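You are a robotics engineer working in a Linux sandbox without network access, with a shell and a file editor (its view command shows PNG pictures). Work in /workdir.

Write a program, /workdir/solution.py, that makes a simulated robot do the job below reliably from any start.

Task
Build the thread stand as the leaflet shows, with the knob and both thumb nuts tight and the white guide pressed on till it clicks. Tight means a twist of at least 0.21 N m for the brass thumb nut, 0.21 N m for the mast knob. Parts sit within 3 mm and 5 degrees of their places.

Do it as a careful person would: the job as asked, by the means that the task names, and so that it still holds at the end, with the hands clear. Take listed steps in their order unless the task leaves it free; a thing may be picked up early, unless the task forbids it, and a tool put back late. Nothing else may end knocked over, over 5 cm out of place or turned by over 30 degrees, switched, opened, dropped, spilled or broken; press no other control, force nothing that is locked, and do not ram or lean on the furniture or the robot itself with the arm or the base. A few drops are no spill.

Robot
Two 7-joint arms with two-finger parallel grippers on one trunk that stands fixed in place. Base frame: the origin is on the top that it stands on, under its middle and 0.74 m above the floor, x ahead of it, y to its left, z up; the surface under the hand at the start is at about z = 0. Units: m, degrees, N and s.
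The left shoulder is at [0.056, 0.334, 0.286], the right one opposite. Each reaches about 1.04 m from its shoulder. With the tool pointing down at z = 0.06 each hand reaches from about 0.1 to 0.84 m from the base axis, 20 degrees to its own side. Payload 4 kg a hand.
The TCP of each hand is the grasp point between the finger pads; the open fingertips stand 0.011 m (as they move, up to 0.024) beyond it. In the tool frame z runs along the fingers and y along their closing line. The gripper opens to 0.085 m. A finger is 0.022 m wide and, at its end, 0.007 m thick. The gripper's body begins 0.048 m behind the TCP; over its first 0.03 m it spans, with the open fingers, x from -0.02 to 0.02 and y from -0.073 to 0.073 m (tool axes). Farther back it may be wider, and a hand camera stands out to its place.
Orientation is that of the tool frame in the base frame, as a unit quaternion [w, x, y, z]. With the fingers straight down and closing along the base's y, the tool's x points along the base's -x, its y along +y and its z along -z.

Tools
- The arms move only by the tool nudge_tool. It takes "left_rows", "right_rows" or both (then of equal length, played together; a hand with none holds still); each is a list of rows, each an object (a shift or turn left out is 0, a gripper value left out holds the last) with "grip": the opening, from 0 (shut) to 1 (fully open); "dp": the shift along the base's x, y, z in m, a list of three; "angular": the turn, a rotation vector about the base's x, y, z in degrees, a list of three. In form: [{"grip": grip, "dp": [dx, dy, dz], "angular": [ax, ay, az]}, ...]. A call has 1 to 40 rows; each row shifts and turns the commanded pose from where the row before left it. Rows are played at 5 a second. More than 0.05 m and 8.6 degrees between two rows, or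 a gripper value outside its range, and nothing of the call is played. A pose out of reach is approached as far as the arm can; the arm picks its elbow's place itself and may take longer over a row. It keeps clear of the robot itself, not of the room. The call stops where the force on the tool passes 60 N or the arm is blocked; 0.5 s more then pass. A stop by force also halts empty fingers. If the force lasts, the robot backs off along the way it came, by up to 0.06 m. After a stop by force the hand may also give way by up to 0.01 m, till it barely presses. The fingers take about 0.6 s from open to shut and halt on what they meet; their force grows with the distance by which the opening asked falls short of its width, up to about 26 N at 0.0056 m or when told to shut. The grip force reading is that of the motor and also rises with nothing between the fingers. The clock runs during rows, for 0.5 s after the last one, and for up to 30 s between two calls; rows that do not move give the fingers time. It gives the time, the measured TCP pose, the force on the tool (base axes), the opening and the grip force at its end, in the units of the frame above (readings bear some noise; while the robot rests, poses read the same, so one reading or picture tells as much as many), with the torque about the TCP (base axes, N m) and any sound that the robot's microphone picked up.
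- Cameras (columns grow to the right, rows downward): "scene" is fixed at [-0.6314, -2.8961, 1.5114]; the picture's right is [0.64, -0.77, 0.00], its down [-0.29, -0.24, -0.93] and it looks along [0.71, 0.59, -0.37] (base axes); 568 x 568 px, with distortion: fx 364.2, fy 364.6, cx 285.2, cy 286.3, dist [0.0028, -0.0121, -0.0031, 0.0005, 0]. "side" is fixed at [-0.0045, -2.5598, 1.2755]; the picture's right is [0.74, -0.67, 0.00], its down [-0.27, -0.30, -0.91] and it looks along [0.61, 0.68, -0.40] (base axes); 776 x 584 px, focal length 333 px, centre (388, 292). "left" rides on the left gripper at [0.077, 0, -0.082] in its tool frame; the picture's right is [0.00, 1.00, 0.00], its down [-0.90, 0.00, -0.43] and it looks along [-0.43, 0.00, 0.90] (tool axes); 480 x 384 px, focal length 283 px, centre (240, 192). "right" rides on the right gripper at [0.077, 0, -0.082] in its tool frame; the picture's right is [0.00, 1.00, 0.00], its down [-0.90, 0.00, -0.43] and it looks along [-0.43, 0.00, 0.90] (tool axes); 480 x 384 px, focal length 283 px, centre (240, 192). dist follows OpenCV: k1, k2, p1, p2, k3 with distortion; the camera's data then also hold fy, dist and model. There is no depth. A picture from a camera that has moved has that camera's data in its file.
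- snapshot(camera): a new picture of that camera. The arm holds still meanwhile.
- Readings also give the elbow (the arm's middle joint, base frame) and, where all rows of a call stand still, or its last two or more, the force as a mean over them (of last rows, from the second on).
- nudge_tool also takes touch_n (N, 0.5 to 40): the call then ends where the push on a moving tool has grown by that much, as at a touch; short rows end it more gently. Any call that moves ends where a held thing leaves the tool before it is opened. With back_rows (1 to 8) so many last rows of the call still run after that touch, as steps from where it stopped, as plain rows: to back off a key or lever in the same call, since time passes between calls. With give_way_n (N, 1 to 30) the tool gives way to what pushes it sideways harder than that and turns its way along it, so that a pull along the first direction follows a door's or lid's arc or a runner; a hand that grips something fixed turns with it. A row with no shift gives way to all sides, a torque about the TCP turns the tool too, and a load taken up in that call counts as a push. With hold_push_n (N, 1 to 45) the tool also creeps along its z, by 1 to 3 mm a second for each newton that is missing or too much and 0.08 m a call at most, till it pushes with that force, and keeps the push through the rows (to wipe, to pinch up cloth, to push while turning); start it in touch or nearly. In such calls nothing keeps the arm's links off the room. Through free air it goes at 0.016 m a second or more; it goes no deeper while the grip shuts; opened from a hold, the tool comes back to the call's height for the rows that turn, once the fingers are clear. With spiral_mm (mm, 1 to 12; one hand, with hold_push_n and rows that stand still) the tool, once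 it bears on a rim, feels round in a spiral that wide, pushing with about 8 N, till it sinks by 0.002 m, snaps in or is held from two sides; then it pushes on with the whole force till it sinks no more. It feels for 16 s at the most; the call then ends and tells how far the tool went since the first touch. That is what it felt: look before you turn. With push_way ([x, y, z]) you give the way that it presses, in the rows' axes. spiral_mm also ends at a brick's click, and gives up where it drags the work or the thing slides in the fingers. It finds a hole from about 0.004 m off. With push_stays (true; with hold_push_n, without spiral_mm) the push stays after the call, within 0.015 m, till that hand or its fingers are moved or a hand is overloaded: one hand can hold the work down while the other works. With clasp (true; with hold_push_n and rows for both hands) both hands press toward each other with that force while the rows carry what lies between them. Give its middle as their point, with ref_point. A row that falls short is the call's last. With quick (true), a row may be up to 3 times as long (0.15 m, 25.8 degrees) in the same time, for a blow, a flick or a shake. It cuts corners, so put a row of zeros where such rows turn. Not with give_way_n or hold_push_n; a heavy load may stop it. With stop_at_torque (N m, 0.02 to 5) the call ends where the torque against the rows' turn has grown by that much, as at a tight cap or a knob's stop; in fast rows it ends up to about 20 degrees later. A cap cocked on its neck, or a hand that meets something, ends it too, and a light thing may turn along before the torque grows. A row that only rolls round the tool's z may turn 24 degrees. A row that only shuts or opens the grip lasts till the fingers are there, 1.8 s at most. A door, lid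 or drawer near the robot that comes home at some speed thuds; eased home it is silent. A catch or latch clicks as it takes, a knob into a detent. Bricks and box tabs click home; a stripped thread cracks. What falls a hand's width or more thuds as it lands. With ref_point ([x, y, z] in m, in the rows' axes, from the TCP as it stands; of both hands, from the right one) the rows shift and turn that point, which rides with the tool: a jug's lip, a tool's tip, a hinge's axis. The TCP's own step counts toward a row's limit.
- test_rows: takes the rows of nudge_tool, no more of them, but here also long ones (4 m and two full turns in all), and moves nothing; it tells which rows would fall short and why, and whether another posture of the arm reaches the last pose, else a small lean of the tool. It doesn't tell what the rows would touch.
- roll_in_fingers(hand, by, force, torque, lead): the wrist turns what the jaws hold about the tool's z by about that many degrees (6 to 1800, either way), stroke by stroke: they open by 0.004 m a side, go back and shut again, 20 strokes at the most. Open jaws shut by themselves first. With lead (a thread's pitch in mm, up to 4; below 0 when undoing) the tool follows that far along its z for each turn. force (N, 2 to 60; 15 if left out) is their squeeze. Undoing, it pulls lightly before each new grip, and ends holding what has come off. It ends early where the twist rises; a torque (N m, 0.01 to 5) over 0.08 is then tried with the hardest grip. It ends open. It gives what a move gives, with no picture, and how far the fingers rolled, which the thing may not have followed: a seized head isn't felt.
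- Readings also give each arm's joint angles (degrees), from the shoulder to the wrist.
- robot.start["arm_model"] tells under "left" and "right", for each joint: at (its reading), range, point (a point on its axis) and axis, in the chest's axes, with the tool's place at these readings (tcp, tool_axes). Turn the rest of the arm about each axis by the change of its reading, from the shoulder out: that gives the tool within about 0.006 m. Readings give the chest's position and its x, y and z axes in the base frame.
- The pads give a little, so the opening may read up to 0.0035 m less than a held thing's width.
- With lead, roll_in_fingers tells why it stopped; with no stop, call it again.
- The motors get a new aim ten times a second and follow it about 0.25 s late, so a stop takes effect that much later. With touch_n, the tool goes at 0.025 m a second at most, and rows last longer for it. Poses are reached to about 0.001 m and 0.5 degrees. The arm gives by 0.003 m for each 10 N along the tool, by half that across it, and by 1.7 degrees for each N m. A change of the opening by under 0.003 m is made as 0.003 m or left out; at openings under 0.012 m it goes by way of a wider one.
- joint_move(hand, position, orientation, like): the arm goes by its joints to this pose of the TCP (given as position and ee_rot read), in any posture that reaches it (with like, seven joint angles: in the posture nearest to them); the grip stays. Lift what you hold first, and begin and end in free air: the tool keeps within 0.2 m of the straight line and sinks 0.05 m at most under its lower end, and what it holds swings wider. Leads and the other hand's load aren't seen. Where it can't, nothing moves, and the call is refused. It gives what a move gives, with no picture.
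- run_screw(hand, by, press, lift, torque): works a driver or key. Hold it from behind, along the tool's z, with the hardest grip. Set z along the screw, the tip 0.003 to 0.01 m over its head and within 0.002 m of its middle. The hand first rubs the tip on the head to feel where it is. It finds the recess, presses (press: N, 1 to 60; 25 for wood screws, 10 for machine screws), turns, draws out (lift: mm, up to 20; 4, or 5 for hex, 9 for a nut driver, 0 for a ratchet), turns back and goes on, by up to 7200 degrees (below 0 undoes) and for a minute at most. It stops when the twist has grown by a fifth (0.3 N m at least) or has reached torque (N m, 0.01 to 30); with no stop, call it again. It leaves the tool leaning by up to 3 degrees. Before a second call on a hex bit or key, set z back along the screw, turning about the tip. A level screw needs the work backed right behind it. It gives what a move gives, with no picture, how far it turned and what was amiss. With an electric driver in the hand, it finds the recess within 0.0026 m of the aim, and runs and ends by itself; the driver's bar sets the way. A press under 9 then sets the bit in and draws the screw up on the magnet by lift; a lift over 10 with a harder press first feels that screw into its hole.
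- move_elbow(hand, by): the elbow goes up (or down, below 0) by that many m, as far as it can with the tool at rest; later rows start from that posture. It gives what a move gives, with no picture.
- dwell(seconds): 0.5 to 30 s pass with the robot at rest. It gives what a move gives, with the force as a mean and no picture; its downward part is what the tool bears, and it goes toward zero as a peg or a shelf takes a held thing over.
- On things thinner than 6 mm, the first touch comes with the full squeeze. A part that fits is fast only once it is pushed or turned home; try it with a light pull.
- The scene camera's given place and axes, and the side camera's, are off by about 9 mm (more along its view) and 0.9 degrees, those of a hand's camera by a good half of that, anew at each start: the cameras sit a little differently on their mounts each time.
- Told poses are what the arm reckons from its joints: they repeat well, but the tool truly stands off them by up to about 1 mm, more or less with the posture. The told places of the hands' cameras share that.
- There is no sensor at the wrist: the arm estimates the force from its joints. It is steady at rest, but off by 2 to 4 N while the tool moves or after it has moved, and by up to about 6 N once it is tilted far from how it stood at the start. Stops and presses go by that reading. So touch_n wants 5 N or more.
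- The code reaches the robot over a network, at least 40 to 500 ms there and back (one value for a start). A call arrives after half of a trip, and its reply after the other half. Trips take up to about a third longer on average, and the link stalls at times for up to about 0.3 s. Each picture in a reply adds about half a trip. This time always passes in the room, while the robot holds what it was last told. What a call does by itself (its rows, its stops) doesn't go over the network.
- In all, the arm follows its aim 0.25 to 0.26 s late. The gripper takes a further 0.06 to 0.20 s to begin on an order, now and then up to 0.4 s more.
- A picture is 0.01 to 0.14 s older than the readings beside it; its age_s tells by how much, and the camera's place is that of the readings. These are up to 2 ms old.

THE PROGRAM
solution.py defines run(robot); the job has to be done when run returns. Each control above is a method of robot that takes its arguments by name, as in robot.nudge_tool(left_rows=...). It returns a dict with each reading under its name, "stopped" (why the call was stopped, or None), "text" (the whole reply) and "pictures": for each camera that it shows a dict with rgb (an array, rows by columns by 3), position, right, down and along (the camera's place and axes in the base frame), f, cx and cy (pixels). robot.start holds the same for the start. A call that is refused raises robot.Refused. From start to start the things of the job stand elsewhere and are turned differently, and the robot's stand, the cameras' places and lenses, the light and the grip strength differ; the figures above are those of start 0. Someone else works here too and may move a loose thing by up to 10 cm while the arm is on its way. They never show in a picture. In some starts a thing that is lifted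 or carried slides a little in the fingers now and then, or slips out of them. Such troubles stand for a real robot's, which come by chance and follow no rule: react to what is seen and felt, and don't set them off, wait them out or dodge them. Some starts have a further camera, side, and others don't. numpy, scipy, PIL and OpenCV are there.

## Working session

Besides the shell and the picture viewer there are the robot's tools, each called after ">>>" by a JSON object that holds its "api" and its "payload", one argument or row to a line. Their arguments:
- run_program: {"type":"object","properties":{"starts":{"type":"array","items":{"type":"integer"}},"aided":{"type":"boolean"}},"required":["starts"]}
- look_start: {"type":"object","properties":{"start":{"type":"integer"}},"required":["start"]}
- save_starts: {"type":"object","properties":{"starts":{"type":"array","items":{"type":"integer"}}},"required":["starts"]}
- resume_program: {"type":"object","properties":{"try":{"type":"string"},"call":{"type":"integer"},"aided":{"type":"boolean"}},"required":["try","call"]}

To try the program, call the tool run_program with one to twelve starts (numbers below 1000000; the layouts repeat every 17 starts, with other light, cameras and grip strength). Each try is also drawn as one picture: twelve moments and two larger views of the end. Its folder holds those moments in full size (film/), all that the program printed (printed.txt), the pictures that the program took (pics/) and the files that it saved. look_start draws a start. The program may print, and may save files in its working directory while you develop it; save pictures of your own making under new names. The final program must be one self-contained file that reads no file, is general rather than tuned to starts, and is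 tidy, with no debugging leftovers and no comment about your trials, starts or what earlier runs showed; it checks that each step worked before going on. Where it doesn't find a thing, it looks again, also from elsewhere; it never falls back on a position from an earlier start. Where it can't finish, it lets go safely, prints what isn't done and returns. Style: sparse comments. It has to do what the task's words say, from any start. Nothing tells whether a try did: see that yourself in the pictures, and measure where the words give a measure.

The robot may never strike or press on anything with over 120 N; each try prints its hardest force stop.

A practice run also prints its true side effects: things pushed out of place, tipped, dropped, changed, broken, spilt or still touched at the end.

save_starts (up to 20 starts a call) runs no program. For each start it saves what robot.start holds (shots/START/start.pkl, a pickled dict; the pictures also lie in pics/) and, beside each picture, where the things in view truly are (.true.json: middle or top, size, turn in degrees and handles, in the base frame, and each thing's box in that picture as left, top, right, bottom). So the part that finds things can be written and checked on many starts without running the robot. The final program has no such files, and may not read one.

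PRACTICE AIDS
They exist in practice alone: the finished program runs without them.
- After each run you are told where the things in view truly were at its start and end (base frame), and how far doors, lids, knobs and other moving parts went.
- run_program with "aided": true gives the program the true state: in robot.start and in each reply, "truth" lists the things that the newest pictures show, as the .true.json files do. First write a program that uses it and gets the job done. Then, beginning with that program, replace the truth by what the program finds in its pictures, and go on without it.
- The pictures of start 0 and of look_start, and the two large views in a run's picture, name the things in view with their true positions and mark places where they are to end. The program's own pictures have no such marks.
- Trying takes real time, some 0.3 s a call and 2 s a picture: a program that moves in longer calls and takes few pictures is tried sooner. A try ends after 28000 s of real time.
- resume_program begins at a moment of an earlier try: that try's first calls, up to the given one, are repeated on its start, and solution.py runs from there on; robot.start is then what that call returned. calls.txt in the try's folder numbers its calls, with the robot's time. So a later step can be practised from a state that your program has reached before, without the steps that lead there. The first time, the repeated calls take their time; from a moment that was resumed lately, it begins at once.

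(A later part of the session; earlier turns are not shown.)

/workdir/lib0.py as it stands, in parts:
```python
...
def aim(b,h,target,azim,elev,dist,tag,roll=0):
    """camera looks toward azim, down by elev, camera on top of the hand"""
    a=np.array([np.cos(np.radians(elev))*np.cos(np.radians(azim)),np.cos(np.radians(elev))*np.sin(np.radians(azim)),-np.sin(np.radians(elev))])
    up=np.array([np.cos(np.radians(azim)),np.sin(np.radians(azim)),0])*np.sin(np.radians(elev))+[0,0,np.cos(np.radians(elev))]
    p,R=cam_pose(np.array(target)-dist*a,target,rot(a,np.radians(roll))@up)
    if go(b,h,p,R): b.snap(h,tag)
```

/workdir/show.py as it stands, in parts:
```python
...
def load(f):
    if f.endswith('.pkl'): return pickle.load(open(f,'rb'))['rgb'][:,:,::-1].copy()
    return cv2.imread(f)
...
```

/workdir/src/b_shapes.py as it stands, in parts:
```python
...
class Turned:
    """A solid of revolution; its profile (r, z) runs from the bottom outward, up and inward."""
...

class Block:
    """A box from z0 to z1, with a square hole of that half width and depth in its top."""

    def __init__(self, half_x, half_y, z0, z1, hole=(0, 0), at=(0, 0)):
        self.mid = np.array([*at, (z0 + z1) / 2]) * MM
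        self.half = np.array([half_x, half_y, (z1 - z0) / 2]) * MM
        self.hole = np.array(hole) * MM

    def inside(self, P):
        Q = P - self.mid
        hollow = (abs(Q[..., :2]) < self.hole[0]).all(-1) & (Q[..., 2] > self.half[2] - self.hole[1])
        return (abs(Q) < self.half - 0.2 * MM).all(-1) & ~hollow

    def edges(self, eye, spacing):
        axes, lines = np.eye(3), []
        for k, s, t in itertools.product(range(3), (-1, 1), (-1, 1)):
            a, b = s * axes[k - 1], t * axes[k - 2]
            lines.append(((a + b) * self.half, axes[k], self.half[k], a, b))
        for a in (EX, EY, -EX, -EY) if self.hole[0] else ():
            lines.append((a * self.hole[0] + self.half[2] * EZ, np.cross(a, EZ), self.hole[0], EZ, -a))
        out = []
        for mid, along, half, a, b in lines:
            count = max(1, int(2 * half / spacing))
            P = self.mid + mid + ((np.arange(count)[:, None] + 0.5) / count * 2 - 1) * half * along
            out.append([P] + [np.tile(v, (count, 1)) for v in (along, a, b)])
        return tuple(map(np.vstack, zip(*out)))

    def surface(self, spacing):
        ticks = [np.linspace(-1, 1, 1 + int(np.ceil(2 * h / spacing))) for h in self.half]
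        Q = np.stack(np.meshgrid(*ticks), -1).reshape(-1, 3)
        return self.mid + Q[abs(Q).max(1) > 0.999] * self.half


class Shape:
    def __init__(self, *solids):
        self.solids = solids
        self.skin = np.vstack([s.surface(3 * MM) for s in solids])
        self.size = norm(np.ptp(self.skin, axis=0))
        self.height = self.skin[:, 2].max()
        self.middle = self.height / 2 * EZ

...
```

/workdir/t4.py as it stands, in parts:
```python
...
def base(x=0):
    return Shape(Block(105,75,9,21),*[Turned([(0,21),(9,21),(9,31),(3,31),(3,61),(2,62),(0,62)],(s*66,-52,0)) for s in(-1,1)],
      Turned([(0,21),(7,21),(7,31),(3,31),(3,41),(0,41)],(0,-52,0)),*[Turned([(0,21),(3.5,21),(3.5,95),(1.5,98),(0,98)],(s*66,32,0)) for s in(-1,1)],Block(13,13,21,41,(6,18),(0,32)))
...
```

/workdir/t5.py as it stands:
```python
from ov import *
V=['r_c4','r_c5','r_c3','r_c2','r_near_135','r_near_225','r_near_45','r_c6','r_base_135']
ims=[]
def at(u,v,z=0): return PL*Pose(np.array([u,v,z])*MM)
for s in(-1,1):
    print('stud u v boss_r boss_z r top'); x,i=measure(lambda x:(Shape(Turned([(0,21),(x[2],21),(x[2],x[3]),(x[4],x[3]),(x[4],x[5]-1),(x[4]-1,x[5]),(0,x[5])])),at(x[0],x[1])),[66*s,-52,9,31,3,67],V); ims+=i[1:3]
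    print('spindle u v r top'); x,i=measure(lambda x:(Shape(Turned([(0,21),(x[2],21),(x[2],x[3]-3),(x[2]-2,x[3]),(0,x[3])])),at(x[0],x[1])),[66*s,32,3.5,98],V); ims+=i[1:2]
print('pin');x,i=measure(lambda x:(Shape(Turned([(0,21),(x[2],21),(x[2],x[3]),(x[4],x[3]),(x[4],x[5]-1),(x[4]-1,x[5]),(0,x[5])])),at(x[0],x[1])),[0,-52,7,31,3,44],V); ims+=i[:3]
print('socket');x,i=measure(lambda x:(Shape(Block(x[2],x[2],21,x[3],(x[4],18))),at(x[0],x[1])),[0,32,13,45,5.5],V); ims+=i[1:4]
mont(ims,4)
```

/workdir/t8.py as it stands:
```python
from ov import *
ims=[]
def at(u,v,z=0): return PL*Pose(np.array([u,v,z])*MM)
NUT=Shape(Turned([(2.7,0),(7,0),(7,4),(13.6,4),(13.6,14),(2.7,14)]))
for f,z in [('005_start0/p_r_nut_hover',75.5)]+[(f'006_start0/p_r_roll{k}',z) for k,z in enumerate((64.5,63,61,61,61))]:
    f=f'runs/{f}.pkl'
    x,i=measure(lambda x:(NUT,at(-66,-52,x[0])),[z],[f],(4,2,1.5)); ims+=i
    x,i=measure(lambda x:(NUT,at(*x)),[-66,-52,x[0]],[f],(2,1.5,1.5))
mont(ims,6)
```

```bash
cd /workdir && cat > src/a_head.py <<'E'
"""Builds the thread stand: finds each part with the hand cameras, fits it, and checks it."""
import itertools

import cv2
import numpy as np
from scipy.spatial.transform import Rotation

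MM = 1e-3
EX, EY, EZ = np.eye(3)
DOWN = np.diag([1.0, -1, -1])


class Trouble(Exception):
    """A step went wrong; it may be tried again."""


# ---------------------------------------------------------------- geometry

def norm(v):
    return np.sqrt((np.asarray(v) ** 2).sum(-1))


def unit(v):
    return np.asarray(v) / (norm(v)[..., None] + 1e-12)


def turn(axis, degrees):
    return cv2.Rodrigues(unit(axis) * np.radians(degrees))[0]


def rotation_vector(R):
    return Rotation.from_matrix(R).as_rotvec(degrees=True)


def bearing(v):
    return np.degrees(np.arctan2(v[1], v[0]))


def angle(a, b):
    return np.degrees(np.arccos(np.clip(unit(a) @ unit(b), -1, 1)))


def wrap(degrees, period=360):
    return (degrees + period / 2) % period - period / 2


def swing(a, b):
    """The least rotation that takes direction a to direction b."""
    axis = np.cross(a, b)
    if norm(axis) < 1e-9:
        axis = np.cross(a, EX if abs(a[0]) < 0.9 else EY)
    return turn(axis, angle(a, b))


def grid(*ticks):
    return np.stack(np.meshgrid(*ticks, indexing='ij'), -1).reshape(-1, len(ticks))


class Pose:
    def __init__(self, p=(0, 0, 0), R=np.eye(3)):
        self.p, self.R = np.array(p, float), np.array(R, float)

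    def __mul__(self, other):
        return Pose(self.p + self.R @ other.p, self.R @ other.R)

    def __call__(self, points):
        return np.asarray(points) @ self.R.T + self.p

    @property
    def z(self):
        return self.R[:, 2]

    def inv(self):
        return Pose(-self.R.T @ self.p, self.R.T)

    def local(self, points):
        return (np.asarray(points) - self.p) @ self.R

    def shifted(self, d):
        return Pose(self.p + d, self.R)

    def up(self, dz):
        return self.shifted(dz * EZ)

    def turned(self, R, about):
        return Pose(about + R @ (self.p - about), R @ self.R)

    def degrees_to(self, other):
        return np.degrees(np.arccos(np.clip(((self.R * other.R).sum() - 1) / 2, -1, 1)))

    def toward(self, other, share):
        w = rotation_vector(other.R @ self.R.T)
        return Pose(self.p + share * (other.p - self.p), turn(w, share * norm(w)) @ self.R)


def at(x, y, z, yaw=0):
    return Pose(np.array([x, y, z]) * MM, turn(EZ, yaw))
E
python - <<'E'
s=open('/workdir/src/b_shapes.py').read()
i=s.index('class Block'); 
s=s[:i]+'''class Block:
    """A box from z0 to z1 with edges of radius soft; hole is the half width and depth of a square one."""

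    def __init__(self, half_x, half_y, z0, z1, hole=(0, 0), at=(0, 0), soft=0.3):
        self.mid = np.array([*at, (z0 + z1) / 2]) * MM
        self.half = np.array([half_x, half_y, (z1 - z0) / 2]) * MM
        self.hole, self.soft = np.array(hole) * MM, soft * MM

    def inside(self, P):
        Q = P - self.mid
        hollow = (abs(Q[..., :2]) < self.hole[0]).all(-1) & (Q[..., 2] > self.half[2] - self.hole[1])
        return (norm(np.maximum(abs(Q) - self.half + self.soft, 0)) < self.soft - 0.2 * MM) & ~hollow

    def edges(self, eye, spacing):
        axes, lines = np.eye(3), []
        for k, s, t in itertools.product(range(3), (-1, 1), (-1, 1)):
            a, b = s * axes[k - 1], t * axes[k - 2]
            core = (a + b) * (self.half - self.soft)
            sight = eye - self.mid - core
            out = unit(a + b if (sight @ a) * (sight @ b) > 0 else abs(sight @ b) * a + abs(sight @ a) * b)
            lines.append((core + self.soft * out, axes[k], self.half[k] - 2 * self.soft, a, b))
        for a, b in ((EX, EY), (EY, EX), (-EX, EY), (-EY, EX)) if self.hole[0] else ():
            lines.append((a * self.hole[0] + self.half[2] * EZ, b, self.hole[0], EZ, -a))
        counts = [max(1, int(2 * line[2] / spacing)) for line in lines]
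        mid, T, half, A, B = (np.repeat(column, counts, 0) for column in zip(*lines))
        along = np.concatenate([(2 * np.arange(n) + 1) / n - 1 for n in counts]) * half
        return self.mid + mid + along[:, None] * T, T, A, B

    def surface(self, spacing):
        Q = grid(*[np.linspace(-1, 1, 1 + int(np.ceil(2 * h / spacing))) for h in self.half])
        return self.mid + Q[abs(Q).max(1) > 0.999] * self.half


class Shape:
    def __init__(self, *solids, spacing=3):
        self.solids = solids
        self.skin = np.vstack([s.surface(spacing * MM) for s in solids])
        self.height = self.skin[:, 2].max()
        self.middle = (self.skin.min(0) + self.skin.max(0)) / 2
        self.radius = norm(self.skin - self.middle).max()

    def inside(self, P):
        return np.any([s.inside(P) for s in self.solids], 0)

    def hides(self, P, eye):
        """Which of the points lie behind this shape as seen from eye."""
        way = unit(eye - P)
        nearest = ((self.middle - P) * way).sum(1)
        chord = self.radius ** 2 - norm(P + nearest[:, None] * way - self.middle) ** 2
        half = np.sqrt(chord.clip(0))
        hidden = (chord > 0) & (nearest + half > MM)
        first = (nearest - half).clip(0.8 * MM)[hidden]
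        last = np.minimum(nearest + half, norm(eye - P))[hidden]
        steps = first[:, None] + (last - first)[:, None] * np.linspace(0, 1, 24) ** 1.6
        hidden[hidden] = self.inside(P[hidden, None] + steps[..., None] * way[hidden, None]).any(1)
        return hidden

    def outline(self, eye, spacing):
        """The edges seen from eye: points, tangents, and outward normals (zero on inner creases)."""
        P, T, A, B = map(np.vstack, zip(*[s.edges(eye, spacing) for s in self.solids]))
        front_a, front_b = ((eye - P) * A).sum(1) > 0, ((eye - P) * B).sum(1) > 0
        rim = front_a != front_b
        keep = (rim | (front_a & front_b & ((A * B).sum(1) < 0.75))) & (P[:, 2] > -MM)
        P, T, N = P[keep], T[keep], (unit(A + B) * rim[:, None])[keep]
        seen = ~self.hides(P, eye)
        return P[seen], T[seen], N[seen]


def rod(r, z0, z1, at=(0, 0, 0)):
    return Turned([(0, z0), (r, z0), (r, z1), (0, z1)], at)


def ring(inner, outer, z0, z1, at=(0, 0, 0)):
    return Turned([(inner, z0), (outer, z0), (outer, z1), (inner, z1)], at)
'''
open('/workdir/src/b_shapes.py','w').write(s)
E
cat t5.py t6.py t7.py t8.py | grep -n "Turned\|Block" | cut -c1-260 | head -30
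```

```text
6:    print('stud u v boss_r boss_z r top'); x,i=measure(lambda x:(Shape(Turned([(0,21),(x[2],21),(x[2],x[3]),(x[4],x[3]),(x[4],x[5]-1),(x[4]-1,x[5]),(0,x[5])])),at(x[0],x[1])),[66*s,-52,9,31,3,67],V); ims+=i[1:3]
7:    print('spindle u v r top'); x,i=measure(lambda x:(Shape(Turned([(0,21),(x[2],21),(x[2],x[3]-3),(x[2]-2,x[3]),(0,x[3])])),at(x[0],x[1])),[66*s,32,3.5,98],V); ims+=i[1:2]
8:print('pin');x,i=measure(lambda x:(Shape(Turned([(0,21),(x[2],21),(x[2],x[3]),(x[4],x[3]),(x[4],x[5]-1),(x[4]-1,x[5]),(0,x[5])])),at(x[0],x[1])),[0,-52,7,31,3,44],V); ims+=i[:3]
9:print('socket');x,i=measure(lambda x:(Shape(Block(x[2],x[2],21,x[3],(x[4],18))),at(x[0],x[1])),[0,32,13,45,5.5],V); ims+=i[1:4]
15:print('guide'); x,i=measure(lambda x:(Shape(Turned([(x[4],0),(8.2,0),(9,.8),(9,x[5]),(x[6],x[7]),(9,x[8]),(9,x[9]),(x[10],24),(0,24),(0,14),(x[4],14)])),W(x[0],x[1],x[2],turn(EZ,x[3])@turn(EY,90))),[368,3.6,18,148,3.5,12,5.5,16,20,22,6],V,(5,3,2,1.5,1.5)); 
16:print('disc'); x,i=measure(lambda x:(Shape(Turned([(x[3],0),(x[4],x[5]),(x[4],4-x[5]),(x[3],4)])),W(*x[:3])),[378,-49,19.5,4,15,.7],['r_disc_45','r_disc_135','r_disc_225','r_china_135','r_c4']); ims+=[i[0],i[2],i[4]]
17:print('spring'); x,i=measure(lambda x:(Shape(Turned([(x[3],0),(x[4],0),(x[4],x[5]),(x[3],x[5])])),W(*x[:3])),[337,-90,19,4.5,7,18],['r_disc_135','r_disc_225','r_china_135','r_china_225','r_cone_225']); ims+=i[1:3]
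18:print('nut'); x,i=measure(lambda x:(Shape(Turned([(x[3],0),(7,0),(7,x[5]),(x[4],x[5]),(x[4],x[2]),(x[3],x[2])])),W(*x[:2],9)),[324,-137,14,3,14,4],['r_disc_225','r_china_225','r_cone_225','r_cone_135','r_mast_135','r_mast_225']); ims+=i[:2]
19:print('pad'); x,i=measure(lambda x:(Shape(Turned([(x[3],0),(x[4],0),(x[4],x[2]),(x[3],x[2])])),W(*x[:2],9)),[433,-107,10,4.5,29],['r_disc_225','r_disc_45','r_base_225','r_mast_135','r_near_225']); ims+=i[:1]
20:print('holder'); x,i=measure(lambda x:(Shape(Turned([(x[2],0),(x[3],0),(x[4],x[5]),(x[6],x[5]),(x[6],54),(x[2],54)])),W(*x[:2],9)),[725,427,4.5,18,13,42,10],['l_pad1','l_mast3','l_box1','l_far1','r_c4']); ims+=[i[0],i[1],i[4]]
21:print('cone'); x,i=measure(lambda x:(Shape(Turned([(19,0),(x[2],0),(x[2],x[3]),(x[4],x[3]),(x[5],x[6]),(x[7],x[8]),(x[7],112),(x[9],112)])),W(*x[:2],9)),[228,-95,29,3,28,20,95,12,103,8],['r_cone_135','r_cone_225','r_mast_135','r_mast_225','r_corner']); ims+
22:print('knob'); x,i=measure(lambda x:(Shape(Turned([(0,0),(x[2],0),(x[2],x[3]),(x[4],x[3]),(x[4],22.5),(x[4]-1.5,24),(0,24)])),W(*x[:2],9)),[585,304,7,12,14],['r_c5','r_c4','r_near_135','l_knob_0','r_c3']); ims+=i[:1]
28:print('guide'); x,i=measure(lambda x:(Shape(Turned([(x[4],0),(8.2,0),(9,.8),(9,x[5]),(x[6],x[7]),(x[6],x[11]),(9,x[8]),(9,x[9]),(x[10],24),(0,24),(0,14),(x[4],14)])),W(x[0],x[1],x[2],turn(EZ,x[3])@turn(EY,90))),[369.5,13,18,195,3.5,12,5.5,15,20,22,6,17],V,(
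30:print('green'); x,i=measure(lambda x:(Shape(Block(x[2],x[2],30,x[3],(x[4],18))),at(x[0],x[1])),[-345,-110,9,140,5.5],['r_mast_45','r_mast_135','r_mast_225','r_corner']); ims+=i[1:3]
31:print('gsock'); x,i=measure(lambda x:(Shape(Block(x[2],x[2],9,x[3])),at(x[0],x[1])),[-345,-110,12,30],['r_disc_225','r_cone_225','r_mast_225','r_mast_135']); ims+=i[:2]
32:print('silver'); x,i=measure(lambda x:(Shape(Block(x[2],x[2],30,x[3]),Block(x[4],x[4],x[3],x[5]),rod(x[6],x[5],x[7])),at(x[0],x[1])),[345,-110,9,128,5,137,3,148],['l_mast1','l_mast2','l_mast3','l_far1']); ims+=i[:2]
33:ims+=[over(cam(n),Shape(Block(x[2],x[2],x[3]-5,x[3]),Block(x[4],x[4],x[3],x[5]),rod(x[6],x[5],x[7])),at(x[0],x[1])) for n in('l_mast1','l_mast2')]
34:print('arm'); x,i=measure(lambda x:(Shape(Block(x[2],x[3],x[4],x[5],(x[6],20)),*[Turned([(4,x[8]),(11,x[8]),(11,x[9]),(6,x[9]),(4,x[9]-2)],(s*x[7],0,0)) for s in(-1,1)]),at(x[0],x[1])),[0,-122,56,11,18,26,5.5,66,17,27],['r_near_135','r_near_225','r_c4','r_c
39:NUT=Shape(Turned([(2.7,0),(7,0),(7,4),(13.6,4),(13.6,14),(2.7,14)]))
```

```bash
cd /workdir && wc -l src/*
tail -5 src/b_shapes.py
```

```text
  97 src/a_head.py
 134 src/b_shapes.py
 231 total
    return Turned([(0, z0), (r, z0), (r, z1), (0, z1)], at)


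def ring(inner, outer, z0, z1, at=(0, 0, 0)):
    return Turned([(inner, z0), (outer, z0), (outer, z1), (inner, z1)], at)
```

```bash
cd /workdir && cat > src/c_parts.py <<'E'


# ---------------------------------------------------------------- the kit

class Kind:
    """A kind of part. The pads close on it to width, somewhere in band and no lower than low.

    turns is its symmetry (0: round), lying the tilts at which it rests on its side."""

    def __init__(self, name, shape, width, band, low, turns=0, lying=(90,), screwed=False):
        self.name, self.shape, self.turns, self.lying, self.screwed = name, shape, turns, lying, screwed
        self.width, self.band, self.low = width * MM, np.array(band) * MM, low * MM


class Thing:
    def __init__(self, kind, pose=None):
        self.kind, self.shape, self.pose = kind, kind.shape, pose
        self.views = []
        self.place = None

    @property
    def middle(self):
        return self.pose(self.shape.middle)


CONE = Shape(Turned([(19, 0), (27, 0), (29, 5), (20.4, 97), (11, 100.5), (11, 112), (7.5, 112), (7.5, 90)]))
GUIDE = Kind('china guide', Shape(Turned([(4.4, 0), (8.2, 0), (9, 0.8), (9, 12), (5.7, 15), (5.7, 17), (9, 19.5),
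                                          (9, 22), (7, 24), (0, 24), (0, 12), (3, 12), (3, 1.4)])), 18, (0, 22), -4)
DISC = Kind('tension disc', Shape(Turned([(4, 0), (15, 0.9), (15, 3.5), (4, 4.4)])), 29, (0, 4.4), -1, lying=())
SPRING = Kind('tension spring', Shape(ring(4.5, 6.8, 0, 18)), 13.6, (0, 18), 4)
NUT = Kind('brass thumb nut', Shape(Turned([(2.7, 0), (7, 0), (7, 4), (13.6, 4), (13.6, 14), (2.7, 14)])),
           27.3, (4, 14), 3, screwed=True)
PAD = Kind('cork pad', Shape(ring(4.4, 29, 0, 9.6)), 58, (0, 9.6), 1.5)
HOLDER = Kind('cone holder', Shape(Turned([(4.2, 0), (18.3, 0), (14.3, 40), (10.4, 41), (10.4, 54), (4.2, 54)])),
              20.8, (41, 54), 42, lying=(96,))
PURPLE = Kind('purple yarn cone', CONE, 47, (56, 85), 56, lying=(95,))
ORANGE = Kind('orange yarn cone', CONE, 47, (56, 85), 56, lying=(95,))
GREEN_MAST = Kind('green mast', Shape(Block(5, 5, 0, 20), Block(9, 9, 20, 130, hole=(5.6, 20))),
                  18, (100, 130), 100, turns=4)
SILVER_MAST = Kind('silver mast', Shape(Block(5, 5, 0, 20), Block(9, 9, 20, 120), Block(5, 5, 120, 128),
                                        rod(2.5, 128, 138)), 18, (90, 120), 90, turns=4)
GUIDE_ARM = Kind('guide arm', Shape(Block(57, 11, 0, 10, hole=(5.7, 11)),
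                                    *[ring(4.5, 11, 1, 9, (x, 0, 0)) for x in (-66, 66)]),
                 22, (0, 10), -2, turns=2, lying=())
KNOB = Kind('mast knob', Shape(Turned([(2.5, 0), (7.7, 0), (7.7, 11), (13.7, 11), (13.7, 22.5), (12.2, 24), (0, 24),
                                       (0, 10), (2.5, 10)])), 27.4, (11, 24), 11, lying=(90, 62), screwed=True)

BOARD_TOP = 9 * MM
PLATE = Block(105, 75, -9, 13, soft=2)
POSTS = [solid for x in (-66, 66) for solid in
         (rod(9, 13, 23.8, (x, -52, 0)), rod(3, 23.8, 59, (x, -52, 0)), rod(4, 13, 89, (x, 32, 0)))]
POSTS += [rod(7, 13, 24, (0, -52, 0)), rod(3, 24, 35, (0, -52, 0)), Block(13, 13, 13, 37, (5.5, 20), (0, 32))]
BASE = Kind('base', Shape(PLATE, *POSTS, spacing=4), 0, (0, 0), 0)
BARE_PLATE = Shape(PLATE, spacing=20)
LEAFLET = Kind('leaflet', Shape(Block(212, 152, -120, 0), spacing=10), 0, (0, 0), 0)
RACK = Kind('rack', Shape(*[Block(14, 14, 0, 21, at=(x, -110)) for x in (-345, 345)],
                          *[Block(4, 22, 0, 8, at=(x, -122)) for x in (-35, 35)],
                          *[rod(3, 0, 16, (s * x, -32, 0)) for s in (-1, 1) for x in (155, 217, 275)]), 0, (0, 0), 0)

# Where the board holds the parts that come racked, from the middle of the base.
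RACKED = [(DISC, at(s * x, -32, 10)) for s in (-1, 1) for x in (155, 217)]
RACKED += [(SPRING, at(x, -32, 10)) for x in (-275, 275)]
RACKED += [(GREEN_MAST, at(-345, -110, 1)), (SILVER_MAST, at(345, -110, 1)), (GUIDE_ARM, at(0, -122, 8))]
LOOSE = [PURPLE, ORANGE, KNOB, HOLDER, HOLDER, NUT, NUT, PAD, PAD, GUIDE]
E
cat > src/d_view.py <<'E'


# ---------------------------------------------------------------- pictures

def sample(image, uv):
    flat = uv.reshape(len(uv), -1, 2).astype(np.float32)
    values = cv2.remap(image, flat, None, cv2.INTER_CUBIC, borderMode=cv2.BORDER_REPLICATE)
    return values.reshape(uv.shape[:-1] + image.shape[2:])


def robust_step(J, r, weight, scale, offset, sigma):
    """One Gauss-Newton step under a Cauchy loss and a Gaussian prior."""
    x = np.zeros(len(sigma))
    for _ in range(6):
        Jw = J.T * weight / (1 + ((r - J @ x) / scale) ** 2)
        x = np.linalg.solve(Jw @ J + np.diag(sigma ** -2.0), Jw @ r - offset / sigma ** 2)
    return x


class View:
    def __init__(self, picture, arm):
        self.arm, self.tool, self.width = arm, arm.pose, arm.width
        self.rgb, self.f = np.asarray(picture['rgb']), picture['f']
        self.centre = np.array([picture['cx'], picture['cy']]) - 0.5
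        U, _, V = np.linalg.svd(np.column_stack([picture[k] for k in ('right', 'down', 'along')]))
        self.told = Pose(picture['position'], U @ V)
        self.image = cv2.GaussianBlur(16 * np.sqrt(self.rgb.astype(np.float32) + 8), (0, 0), 0.7)
        gx, gy = (cv2.Scharr(self.image, -1, *d, scale=1 / 32) for d in ((1, 0), (0, 1)))
        xx, yy, xy = (gx * gx).sum(2), (gy * gy).sum(2), (gx * gy).sum(2)
        self.grain = np.sqrt(np.percentile(xx + yy, 40))
        self.lie = np.dstack([xx - yy, 2 * xy]) / (xx + yy + (2.5 * self.grain) ** 2)[..., None]
        self.mask_fingers()

    @property
    def camera(self):
        return self.told * self.arm.mount

    def project(self, P):
        q = self.camera.local(P)
        return self.f * q[..., :2] / q[..., 2:].clip(0.01) + self.centre

    def ray(self, uv):
        d = (np.asarray(uv) - self.centre) / self.f
        return unit(np.concatenate([d, np.ones_like(d[..., :1])], -1)) @ self.camera.R.T

    def at_height(self, uv, z):
        d, eye = self.ray(uv), self.camera.p
        return eye + d * (z - eye[2]) / d[..., 2:].clip(max=-0.05)

    def mask_fingers(self):
        self.free = np.zeros(self.rgb.shape[:2], np.uint8)
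        self.free[3:-3, 3:-3] = 1
        for corners in Boxes(fingers(self.width, self.width)).corners:
            hull = cv2.convexHull(np.round(self.project(self.tool(corners))).astype(np.int32))
            cv2.fillConvexPoly(self.free, hull, 0)
        self.free = cv2.erode(self.free, np.ones((5, 5), np.uint8))

    def pick(self, image, uv):
        pixel = np.round(uv).astype(int)
        return image[pixel[..., 1].clip(0, image.shape[0] - 1), pixel[..., 0].clip(0, image.shape[1] - 1)]

    def sees(self, P, others=()):
        seen = self.pick(self.free, self.project(P)) > 0
        eye = self.camera.p
        for thing in others:
            centre = thing.middle - eye
            if seen.any() and norm(np.cross(unit(P[seen] - eye), centre)).min() < thing.shape.radius:
                seen[seen] = ~thing.shape.hides(thing.pose.local(P[seen]), thing.pose.local(eye))
        return seen

    def outline(self, shape, pose, others=(), held=False):
        """The visible edges: their points, pixels and image normals, and the share that is in sight."""
        eye = self.camera.p
        spacing = max(2 * norm(eye - pose(shape.middle)) / self.f, shape.radius / 30)
        P, T, N = shape.outline(pose.local(eye), spacing)
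        P, T = pose(P), T @ pose.R.T
        seen = np.ones(len(P), bool) if held else self.sees(P, others)
        if shape is BARE_PLATE:
            seen &= N.any(1)
        P, T = P[seen], T[seen]
        uv = self.project(P)
        return P, uv, unit(self.project(P + 1e-4 * T) - uv)[:, ::-1] * [1, -1], seen.sum() / max(1, len(seen))

    def agreement(self, uv, n):
        """How well the picture's edges lie along these: 1 at best, about 0 by chance."""
        twice = np.c_[n[:, 0] ** 2 - n[:, 1] ** 2, 2 * n[:, 0] * n[:, 1]]
        return (self.pick(self.lie, uv) * twice).sum(-1).mean(-1)

    def offsets(self, uv, n, reach, mix):
        """How far along each normal the nearest strong edge lies, and how much it counts."""
        s = np.arange(-reach - 1, reach + 1.01, 0.5)
        line, side = uv[:, None] + s[:, None] * n[:, None], n[:, None, ::-1] * [1, -1]
        profile = sum(sample(self.image, line + k * side) for k in (-1, 0, 1)) @ mix / 3
        slope = norm(profile[:, 2:] - profile[:, :-2])
        before, here, after = slope[:, :-2], slope[:, 1:-1], slope[:, 2:]
        merit = np.sqrt(here) * ((here >= before) & (here > after)) * np.exp(-0.5 * (s[2:-2] / reach) ** 2)
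        best = np.arange(len(uv)), merit.argmax(1)
        a, b, c = before[best], here[best], after[best]
        offset = s[2:-2][best[1]] + (0.25 * (a - c) / (a - 2 * b + c - 1e-6)).clip(-0.5, 0.5)
        return offset, (merit[best] > 0) * b ** 2 / (b ** 2 + (3 * self.grain) ** 2)

    def match(self, shape, pose, reach, others=(), held=False):
        """Edge points, the pixels that each moves per metre, their offsets and their weights."""
        P, uv, n, _ = self.outline(shape, pose, others, held)
        if len(P) < 8:
            return np.zeros((0, 3)), np.zeros((0, 3)), np.zeros(0), np.zeros(0)
        mix = np.array([[1], [-1], [0]]) if shape is BARE_PLATE else np.eye(3)
        offset, weight = self.offsets(uv, n, reach, mix)
        q = self.camera.local(P)
        gain = np.c_[n, -(n * q[:, :2]).sum(1) / q[:, 2]] * self.f / q[:, 2:]
        return P, gain @ self.camera.R.T, offset, weight * min(8, 300 / len(P))


def fit(shape, seed, views, shift, tilt, frame=np.eye(3), reaches=(3, 2, 1.5), others=(), held=False, start=None):
    """Fits a pose to the edges; shift (mm) and tilt (degrees) tell how far it may leave seed along frame's axes."""
    sigma = np.r_[np.broadcast_to(shift, 3) * MM, np.radians(np.broadcast_to(tilt, 3))] + 1e-7
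    pose = start or seed
    for reach in reaches:
        centre = pose(shape.middle)
        P, gain, r, weight = map(np.concatenate, zip(*[v.match(shape, pose, reach, others, held) for v in views]))
        J = np.c_[gain @ frame, np.cross(P - centre, gain) @ frame]
        offset = np.r_[(centre - seed(shape.middle)) @ frame, np.radians(rotation_vector(pose.R @ seed.R.T)) @ frame]
        x = robust_step(J, r, weight, reach / 3, offset, sigma)
        pose = pose.turned(cv2.Rodrigues(frame @ x[3:])[0], centre).shifted(frame @ x[:3])
    return pose
E
cat > src/e_arm.py <<'E'


# ---------------------------------------------------------------- the arms

UPPER_ARM, FOREARM, HAND = 0.4208, 0.3143, 0.3095
LIMITS = np.array([(-130, 130), (-30, 115), (20, 141), (-150, 150), (15, 112), (-164, 164)])
FULL_OPENING = 0.085
LENS = Pose((0.077, 0, -0.082), turn(EY, -25.5) @ turn(EZ, 90))
HAND_BODY = [(-22, 22, -38, 38, -80, -48), (-46, 46, -46, 46, -350, -80), (55, 100, -16, 16, -112, -74),
             (30, 80, -47, 47, -168, -112), (-60, -30, -18, 18, -122, -84)]


def fingertip(width):
    """How far the fingertips stand beyond the TCP."""
    return np.sqrt(0.0575 ** 2 - (width / 2 - 0.0055) ** 2) - 0.033


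def fingers(width, opening):
    """Boxes (mm) round the fingers as they go between width and opening."""
    tip, back, a, b = fingertip(width) / MM, fingertip(opening) / MM, width / 2 / MM, opening / 2 / MM
    one = [(-11, 11, a, b + 7.5, back - 38, tip), (-9, 9, a, b + 14, back - 38, tip - 9),
           (-15, 15, a, b + 34, back - 54, tip - 36), (-20, 20, a / 2, b / 3 + 60, -80, tip - 54)]
    return one + [(x0, x1, -y1, -y0, z0, z1) for x0, x1, y0, y1, z0, z1 in one]


class Boxes:
    def __init__(self, spans):
        spans = np.reshape(spans, (-1, 3, 2)) * MM
        self.mid, self.half = spans.mean(2), np.ptp(spans, axis=2) / 2
        self.corners = self.mid[:, None] + grid((-1, 1), (-1, 1), (-1, 1)) * self.half[:, None]
        self.least, self.most = spans[..., 0].min(0), spans[..., 1].max(0)

    def gap(self, P, radius):
        """The least distance to the balls at P, up to 3 cm."""
        near = np.maximum(self.least - P, P - self.most).max(1) < radius + 0.03
        gaps = norm(np.maximum(abs(P[near, None] - self.mid) - self.half, 0)) - radius[near, None]
        return gaps.min(initial=0.03)


class Arm:
    def __init__(self, robot, hand):
        self.robot, self.hand = robot, hand
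        points = np.array(robot.start['arm_model'][hand]['point']) + robot.start['chest position']
        self.shoulder = np.r_[points[0, :2], points[1, 2]]
        self.side = 1 if hand == 'left' else -1
        self.mount = Pose()
        self.cast = np.zeros(3)
        self.read(robot.start)
        self.aim = self.pose

    def read(self, reply):
        w, x, y, z = reply[self.hand + '_ee_rot']
        self.pose = Pose(reply[self.hand + '_position'], Rotation.from_quat([x, y, z, w]).as_matrix())
        self.width = reply[self.hand + '_gripper_width']
        self.force = np.array(reply[self.hand + '_force'])
        self.joints = np.array(reply[self.hand + '_joint angles'])
        self.reply = reply
        return reply

    def posture(self, pose):
        """The elbow-up angles that come nearest to pose: swing, lean, elbow and the wrist's three."""
        wrist = pose.p - HAND * pose.z - self.shoulder
        d = np.clip(norm(wrist), 0.15, UPPER_ARM + FOREARM - 1e-4)
        elbow = np.degrees(np.arccos((d * d - UPPER_ARM ** 2 - FOREARM ** 2) / (2 * UPPER_ARM * FOREARM)))
        rise = np.degrees(np.arccos((UPPER_ARM ** 2 + d * d - FOREARM ** 2) / (2 * UPPER_ARM * d)))
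        lean = angle(wrist, EZ) - rise
        M = (turn(EZ, bearing(wrist)) @ turn(EY, lean + elbow)).T @ pose.R
        return np.array([bearing(wrist), lean, elbow, bearing(M[:, 2]), angle(M[:, 2], EZ),
                         bearing([M[2, 0], -M[2, 1]])])

    def reaches(self, pose):
        q = self.posture(pose)
        return bool(((q > LIMITS[:, 0]) & (q < LIMITS[:, 1])).all())

    def frames(self, q):
        """The tool's pose, the elbow and the wrist in posture q."""
        upper = turn(EZ, q[0]) @ turn(EY, q[1])
        lower = upper @ turn(EY, q[2])
        R = lower @ turn(EZ, q[3]) @ turn(EY, q[4]) @ turn(EZ, q[5] + 180)
        elbow = self.shoulder + UPPER_ARM * upper[:, 2]
        wrist = elbow + FOREARM * lower[:, 2]
        return Pose(wrist + HAND * R[:, 2], R), elbow, wrist

    def present_posture(self):
        q = self.posture(self.aim)
        q[5] += 360 * round((self.side * self.joints[6] - q[5]) / 360)
        return q

    def play(self, poses, opening=None, **options):
        """Leads the commanded pose through poses, one row each; tells why it stopped, if it did."""
        for first in range(0, len(poses), 40):
            rows, last = [], self.aim
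            for pose in poses[first:first + 40]:
                rows.append({'dp': (pose.p - last.p).tolist(), 'angular': rotation_vector(pose.R @ last.R.T).tolist()})
                last = pose
            if opening is not None:
                rows[0]['grip'] = float(min(1, opening / FULL_OPENING))
            stopped = self.read(self.robot.nudge_tool(**{self.hand + '_rows': rows}, **options))['stopped']
            self.aim = self.pose if stopped or 'hold_push_n' in options else last
            if stopped:
                return stopped

    def line(self, goal, step=0.04, degrees=8, **options):
        count = int(max(norm(goal.p - self.aim.p) / step, self.aim.degrees_to(goal) / degrees)) + 1
        return self.play([self.aim.toward(goal, (k + 1) / count) for k in range(count)], **options)

    def grip(self, opening):
        self.play([self.aim], opening)

    def arrived(self):
        return norm(self.pose.p - self.aim.p) < 4 * MM and self.pose.degrees_to(self.aim) < 2

    def swing_to(self, goal):
        """Goes to goal by the joints, into the elbow-up posture."""
        q = self.posture(goal)
        like = [-self.side * q[0], q[1], 0, q[2], self.side * q[3], q[4], self.side * q[5]]
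        x, y, z, w = Rotation.from_matrix(goal.R).as_quat().tolist()
        try:
            self.read(self.robot.joint_move(hand=self.hand, position=goal.p.tolist(), orientation=[w, x, y, z],
                                            like=[float(a) for a in like]))
        except self.robot.Refused:
            return False
        self.aim = self.pose if self.reply['stopped'] else goal
        return not self.reply['stopped']

    def look(self):
        reply = self.read(self.robot.snapshot(camera=self.hand))
        return View(reply['pictures'][self.hand], self)
E
cat src/a_head.py src/b_shapes.py src/c_parts.py src/d_view.py src/e_arm.py > core.py && python - <<'E'
from core import *
import pickle,lib0,time
class R: start=pickle.load(open('shots/0/start.pkl','rb'))
for h in('right','left'):
    a=Arm(R,h); print(a.shoulder)
    for p,Rm in (((.5,.1,.2),turn(EZ,30)@DOWN@turn(EY,25)),((.4,-.1,.1),turn(EZ,-70)@DOWN@turn(EY,-40))):
        q=a.posture(Pose(p,Rm)); T=a.frames(q)[0]
        print(np.round([-a.side*q[0],q[1],0,q[2],a.side*q[3],q[4],a.side*q[5]]),np.round(lib0.like(h,p,Rm)),norm(T.p-p).round(5),T.degrees_to(Pose(p,Rm)).round(3))
    v=View(R.start['pictures'][h],a); print(np.round((a.pose.inv()*v.told).R-LENS.R,2),v.grain)
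t=time.time()
for i in range(1000): a.reaches(a.pose)
print(time.time()-t)
E
```

```text
[ 0.0599 -0.3301  0.2859]
[ 48.  32.   0.  90.  13.  35. -27.] [ 48.  32.   0.  90.  13.  35. -27.] 0.0 0.0
[  6.  39.   0. 113. -51.  53. -35.] [  6.  39.   0. 113. -51.  53. -35.] 0.0 0.0
[[-0.  0. -0.]
 [-0. -0. -0.]
 [-0. -0. -0.]] 1.6076596
[0.0599 0.3299 0.2859]
[ 42.  26.   0. 100.  31.  51. -91.] [ 42.  26.   0. 100.  31.  51. -92.] 0.0 0.0
[ 57.  85.   0.   2.  12. 131.  18.] [ 57.  84.   0.   5.  11. 130.  18.] 0.00642 0.0
[[-0. -0.  0.]
 [-0. -0. -0.]
 [-0.  0.  0.]] 1.9170605
0.07249855995178223
```

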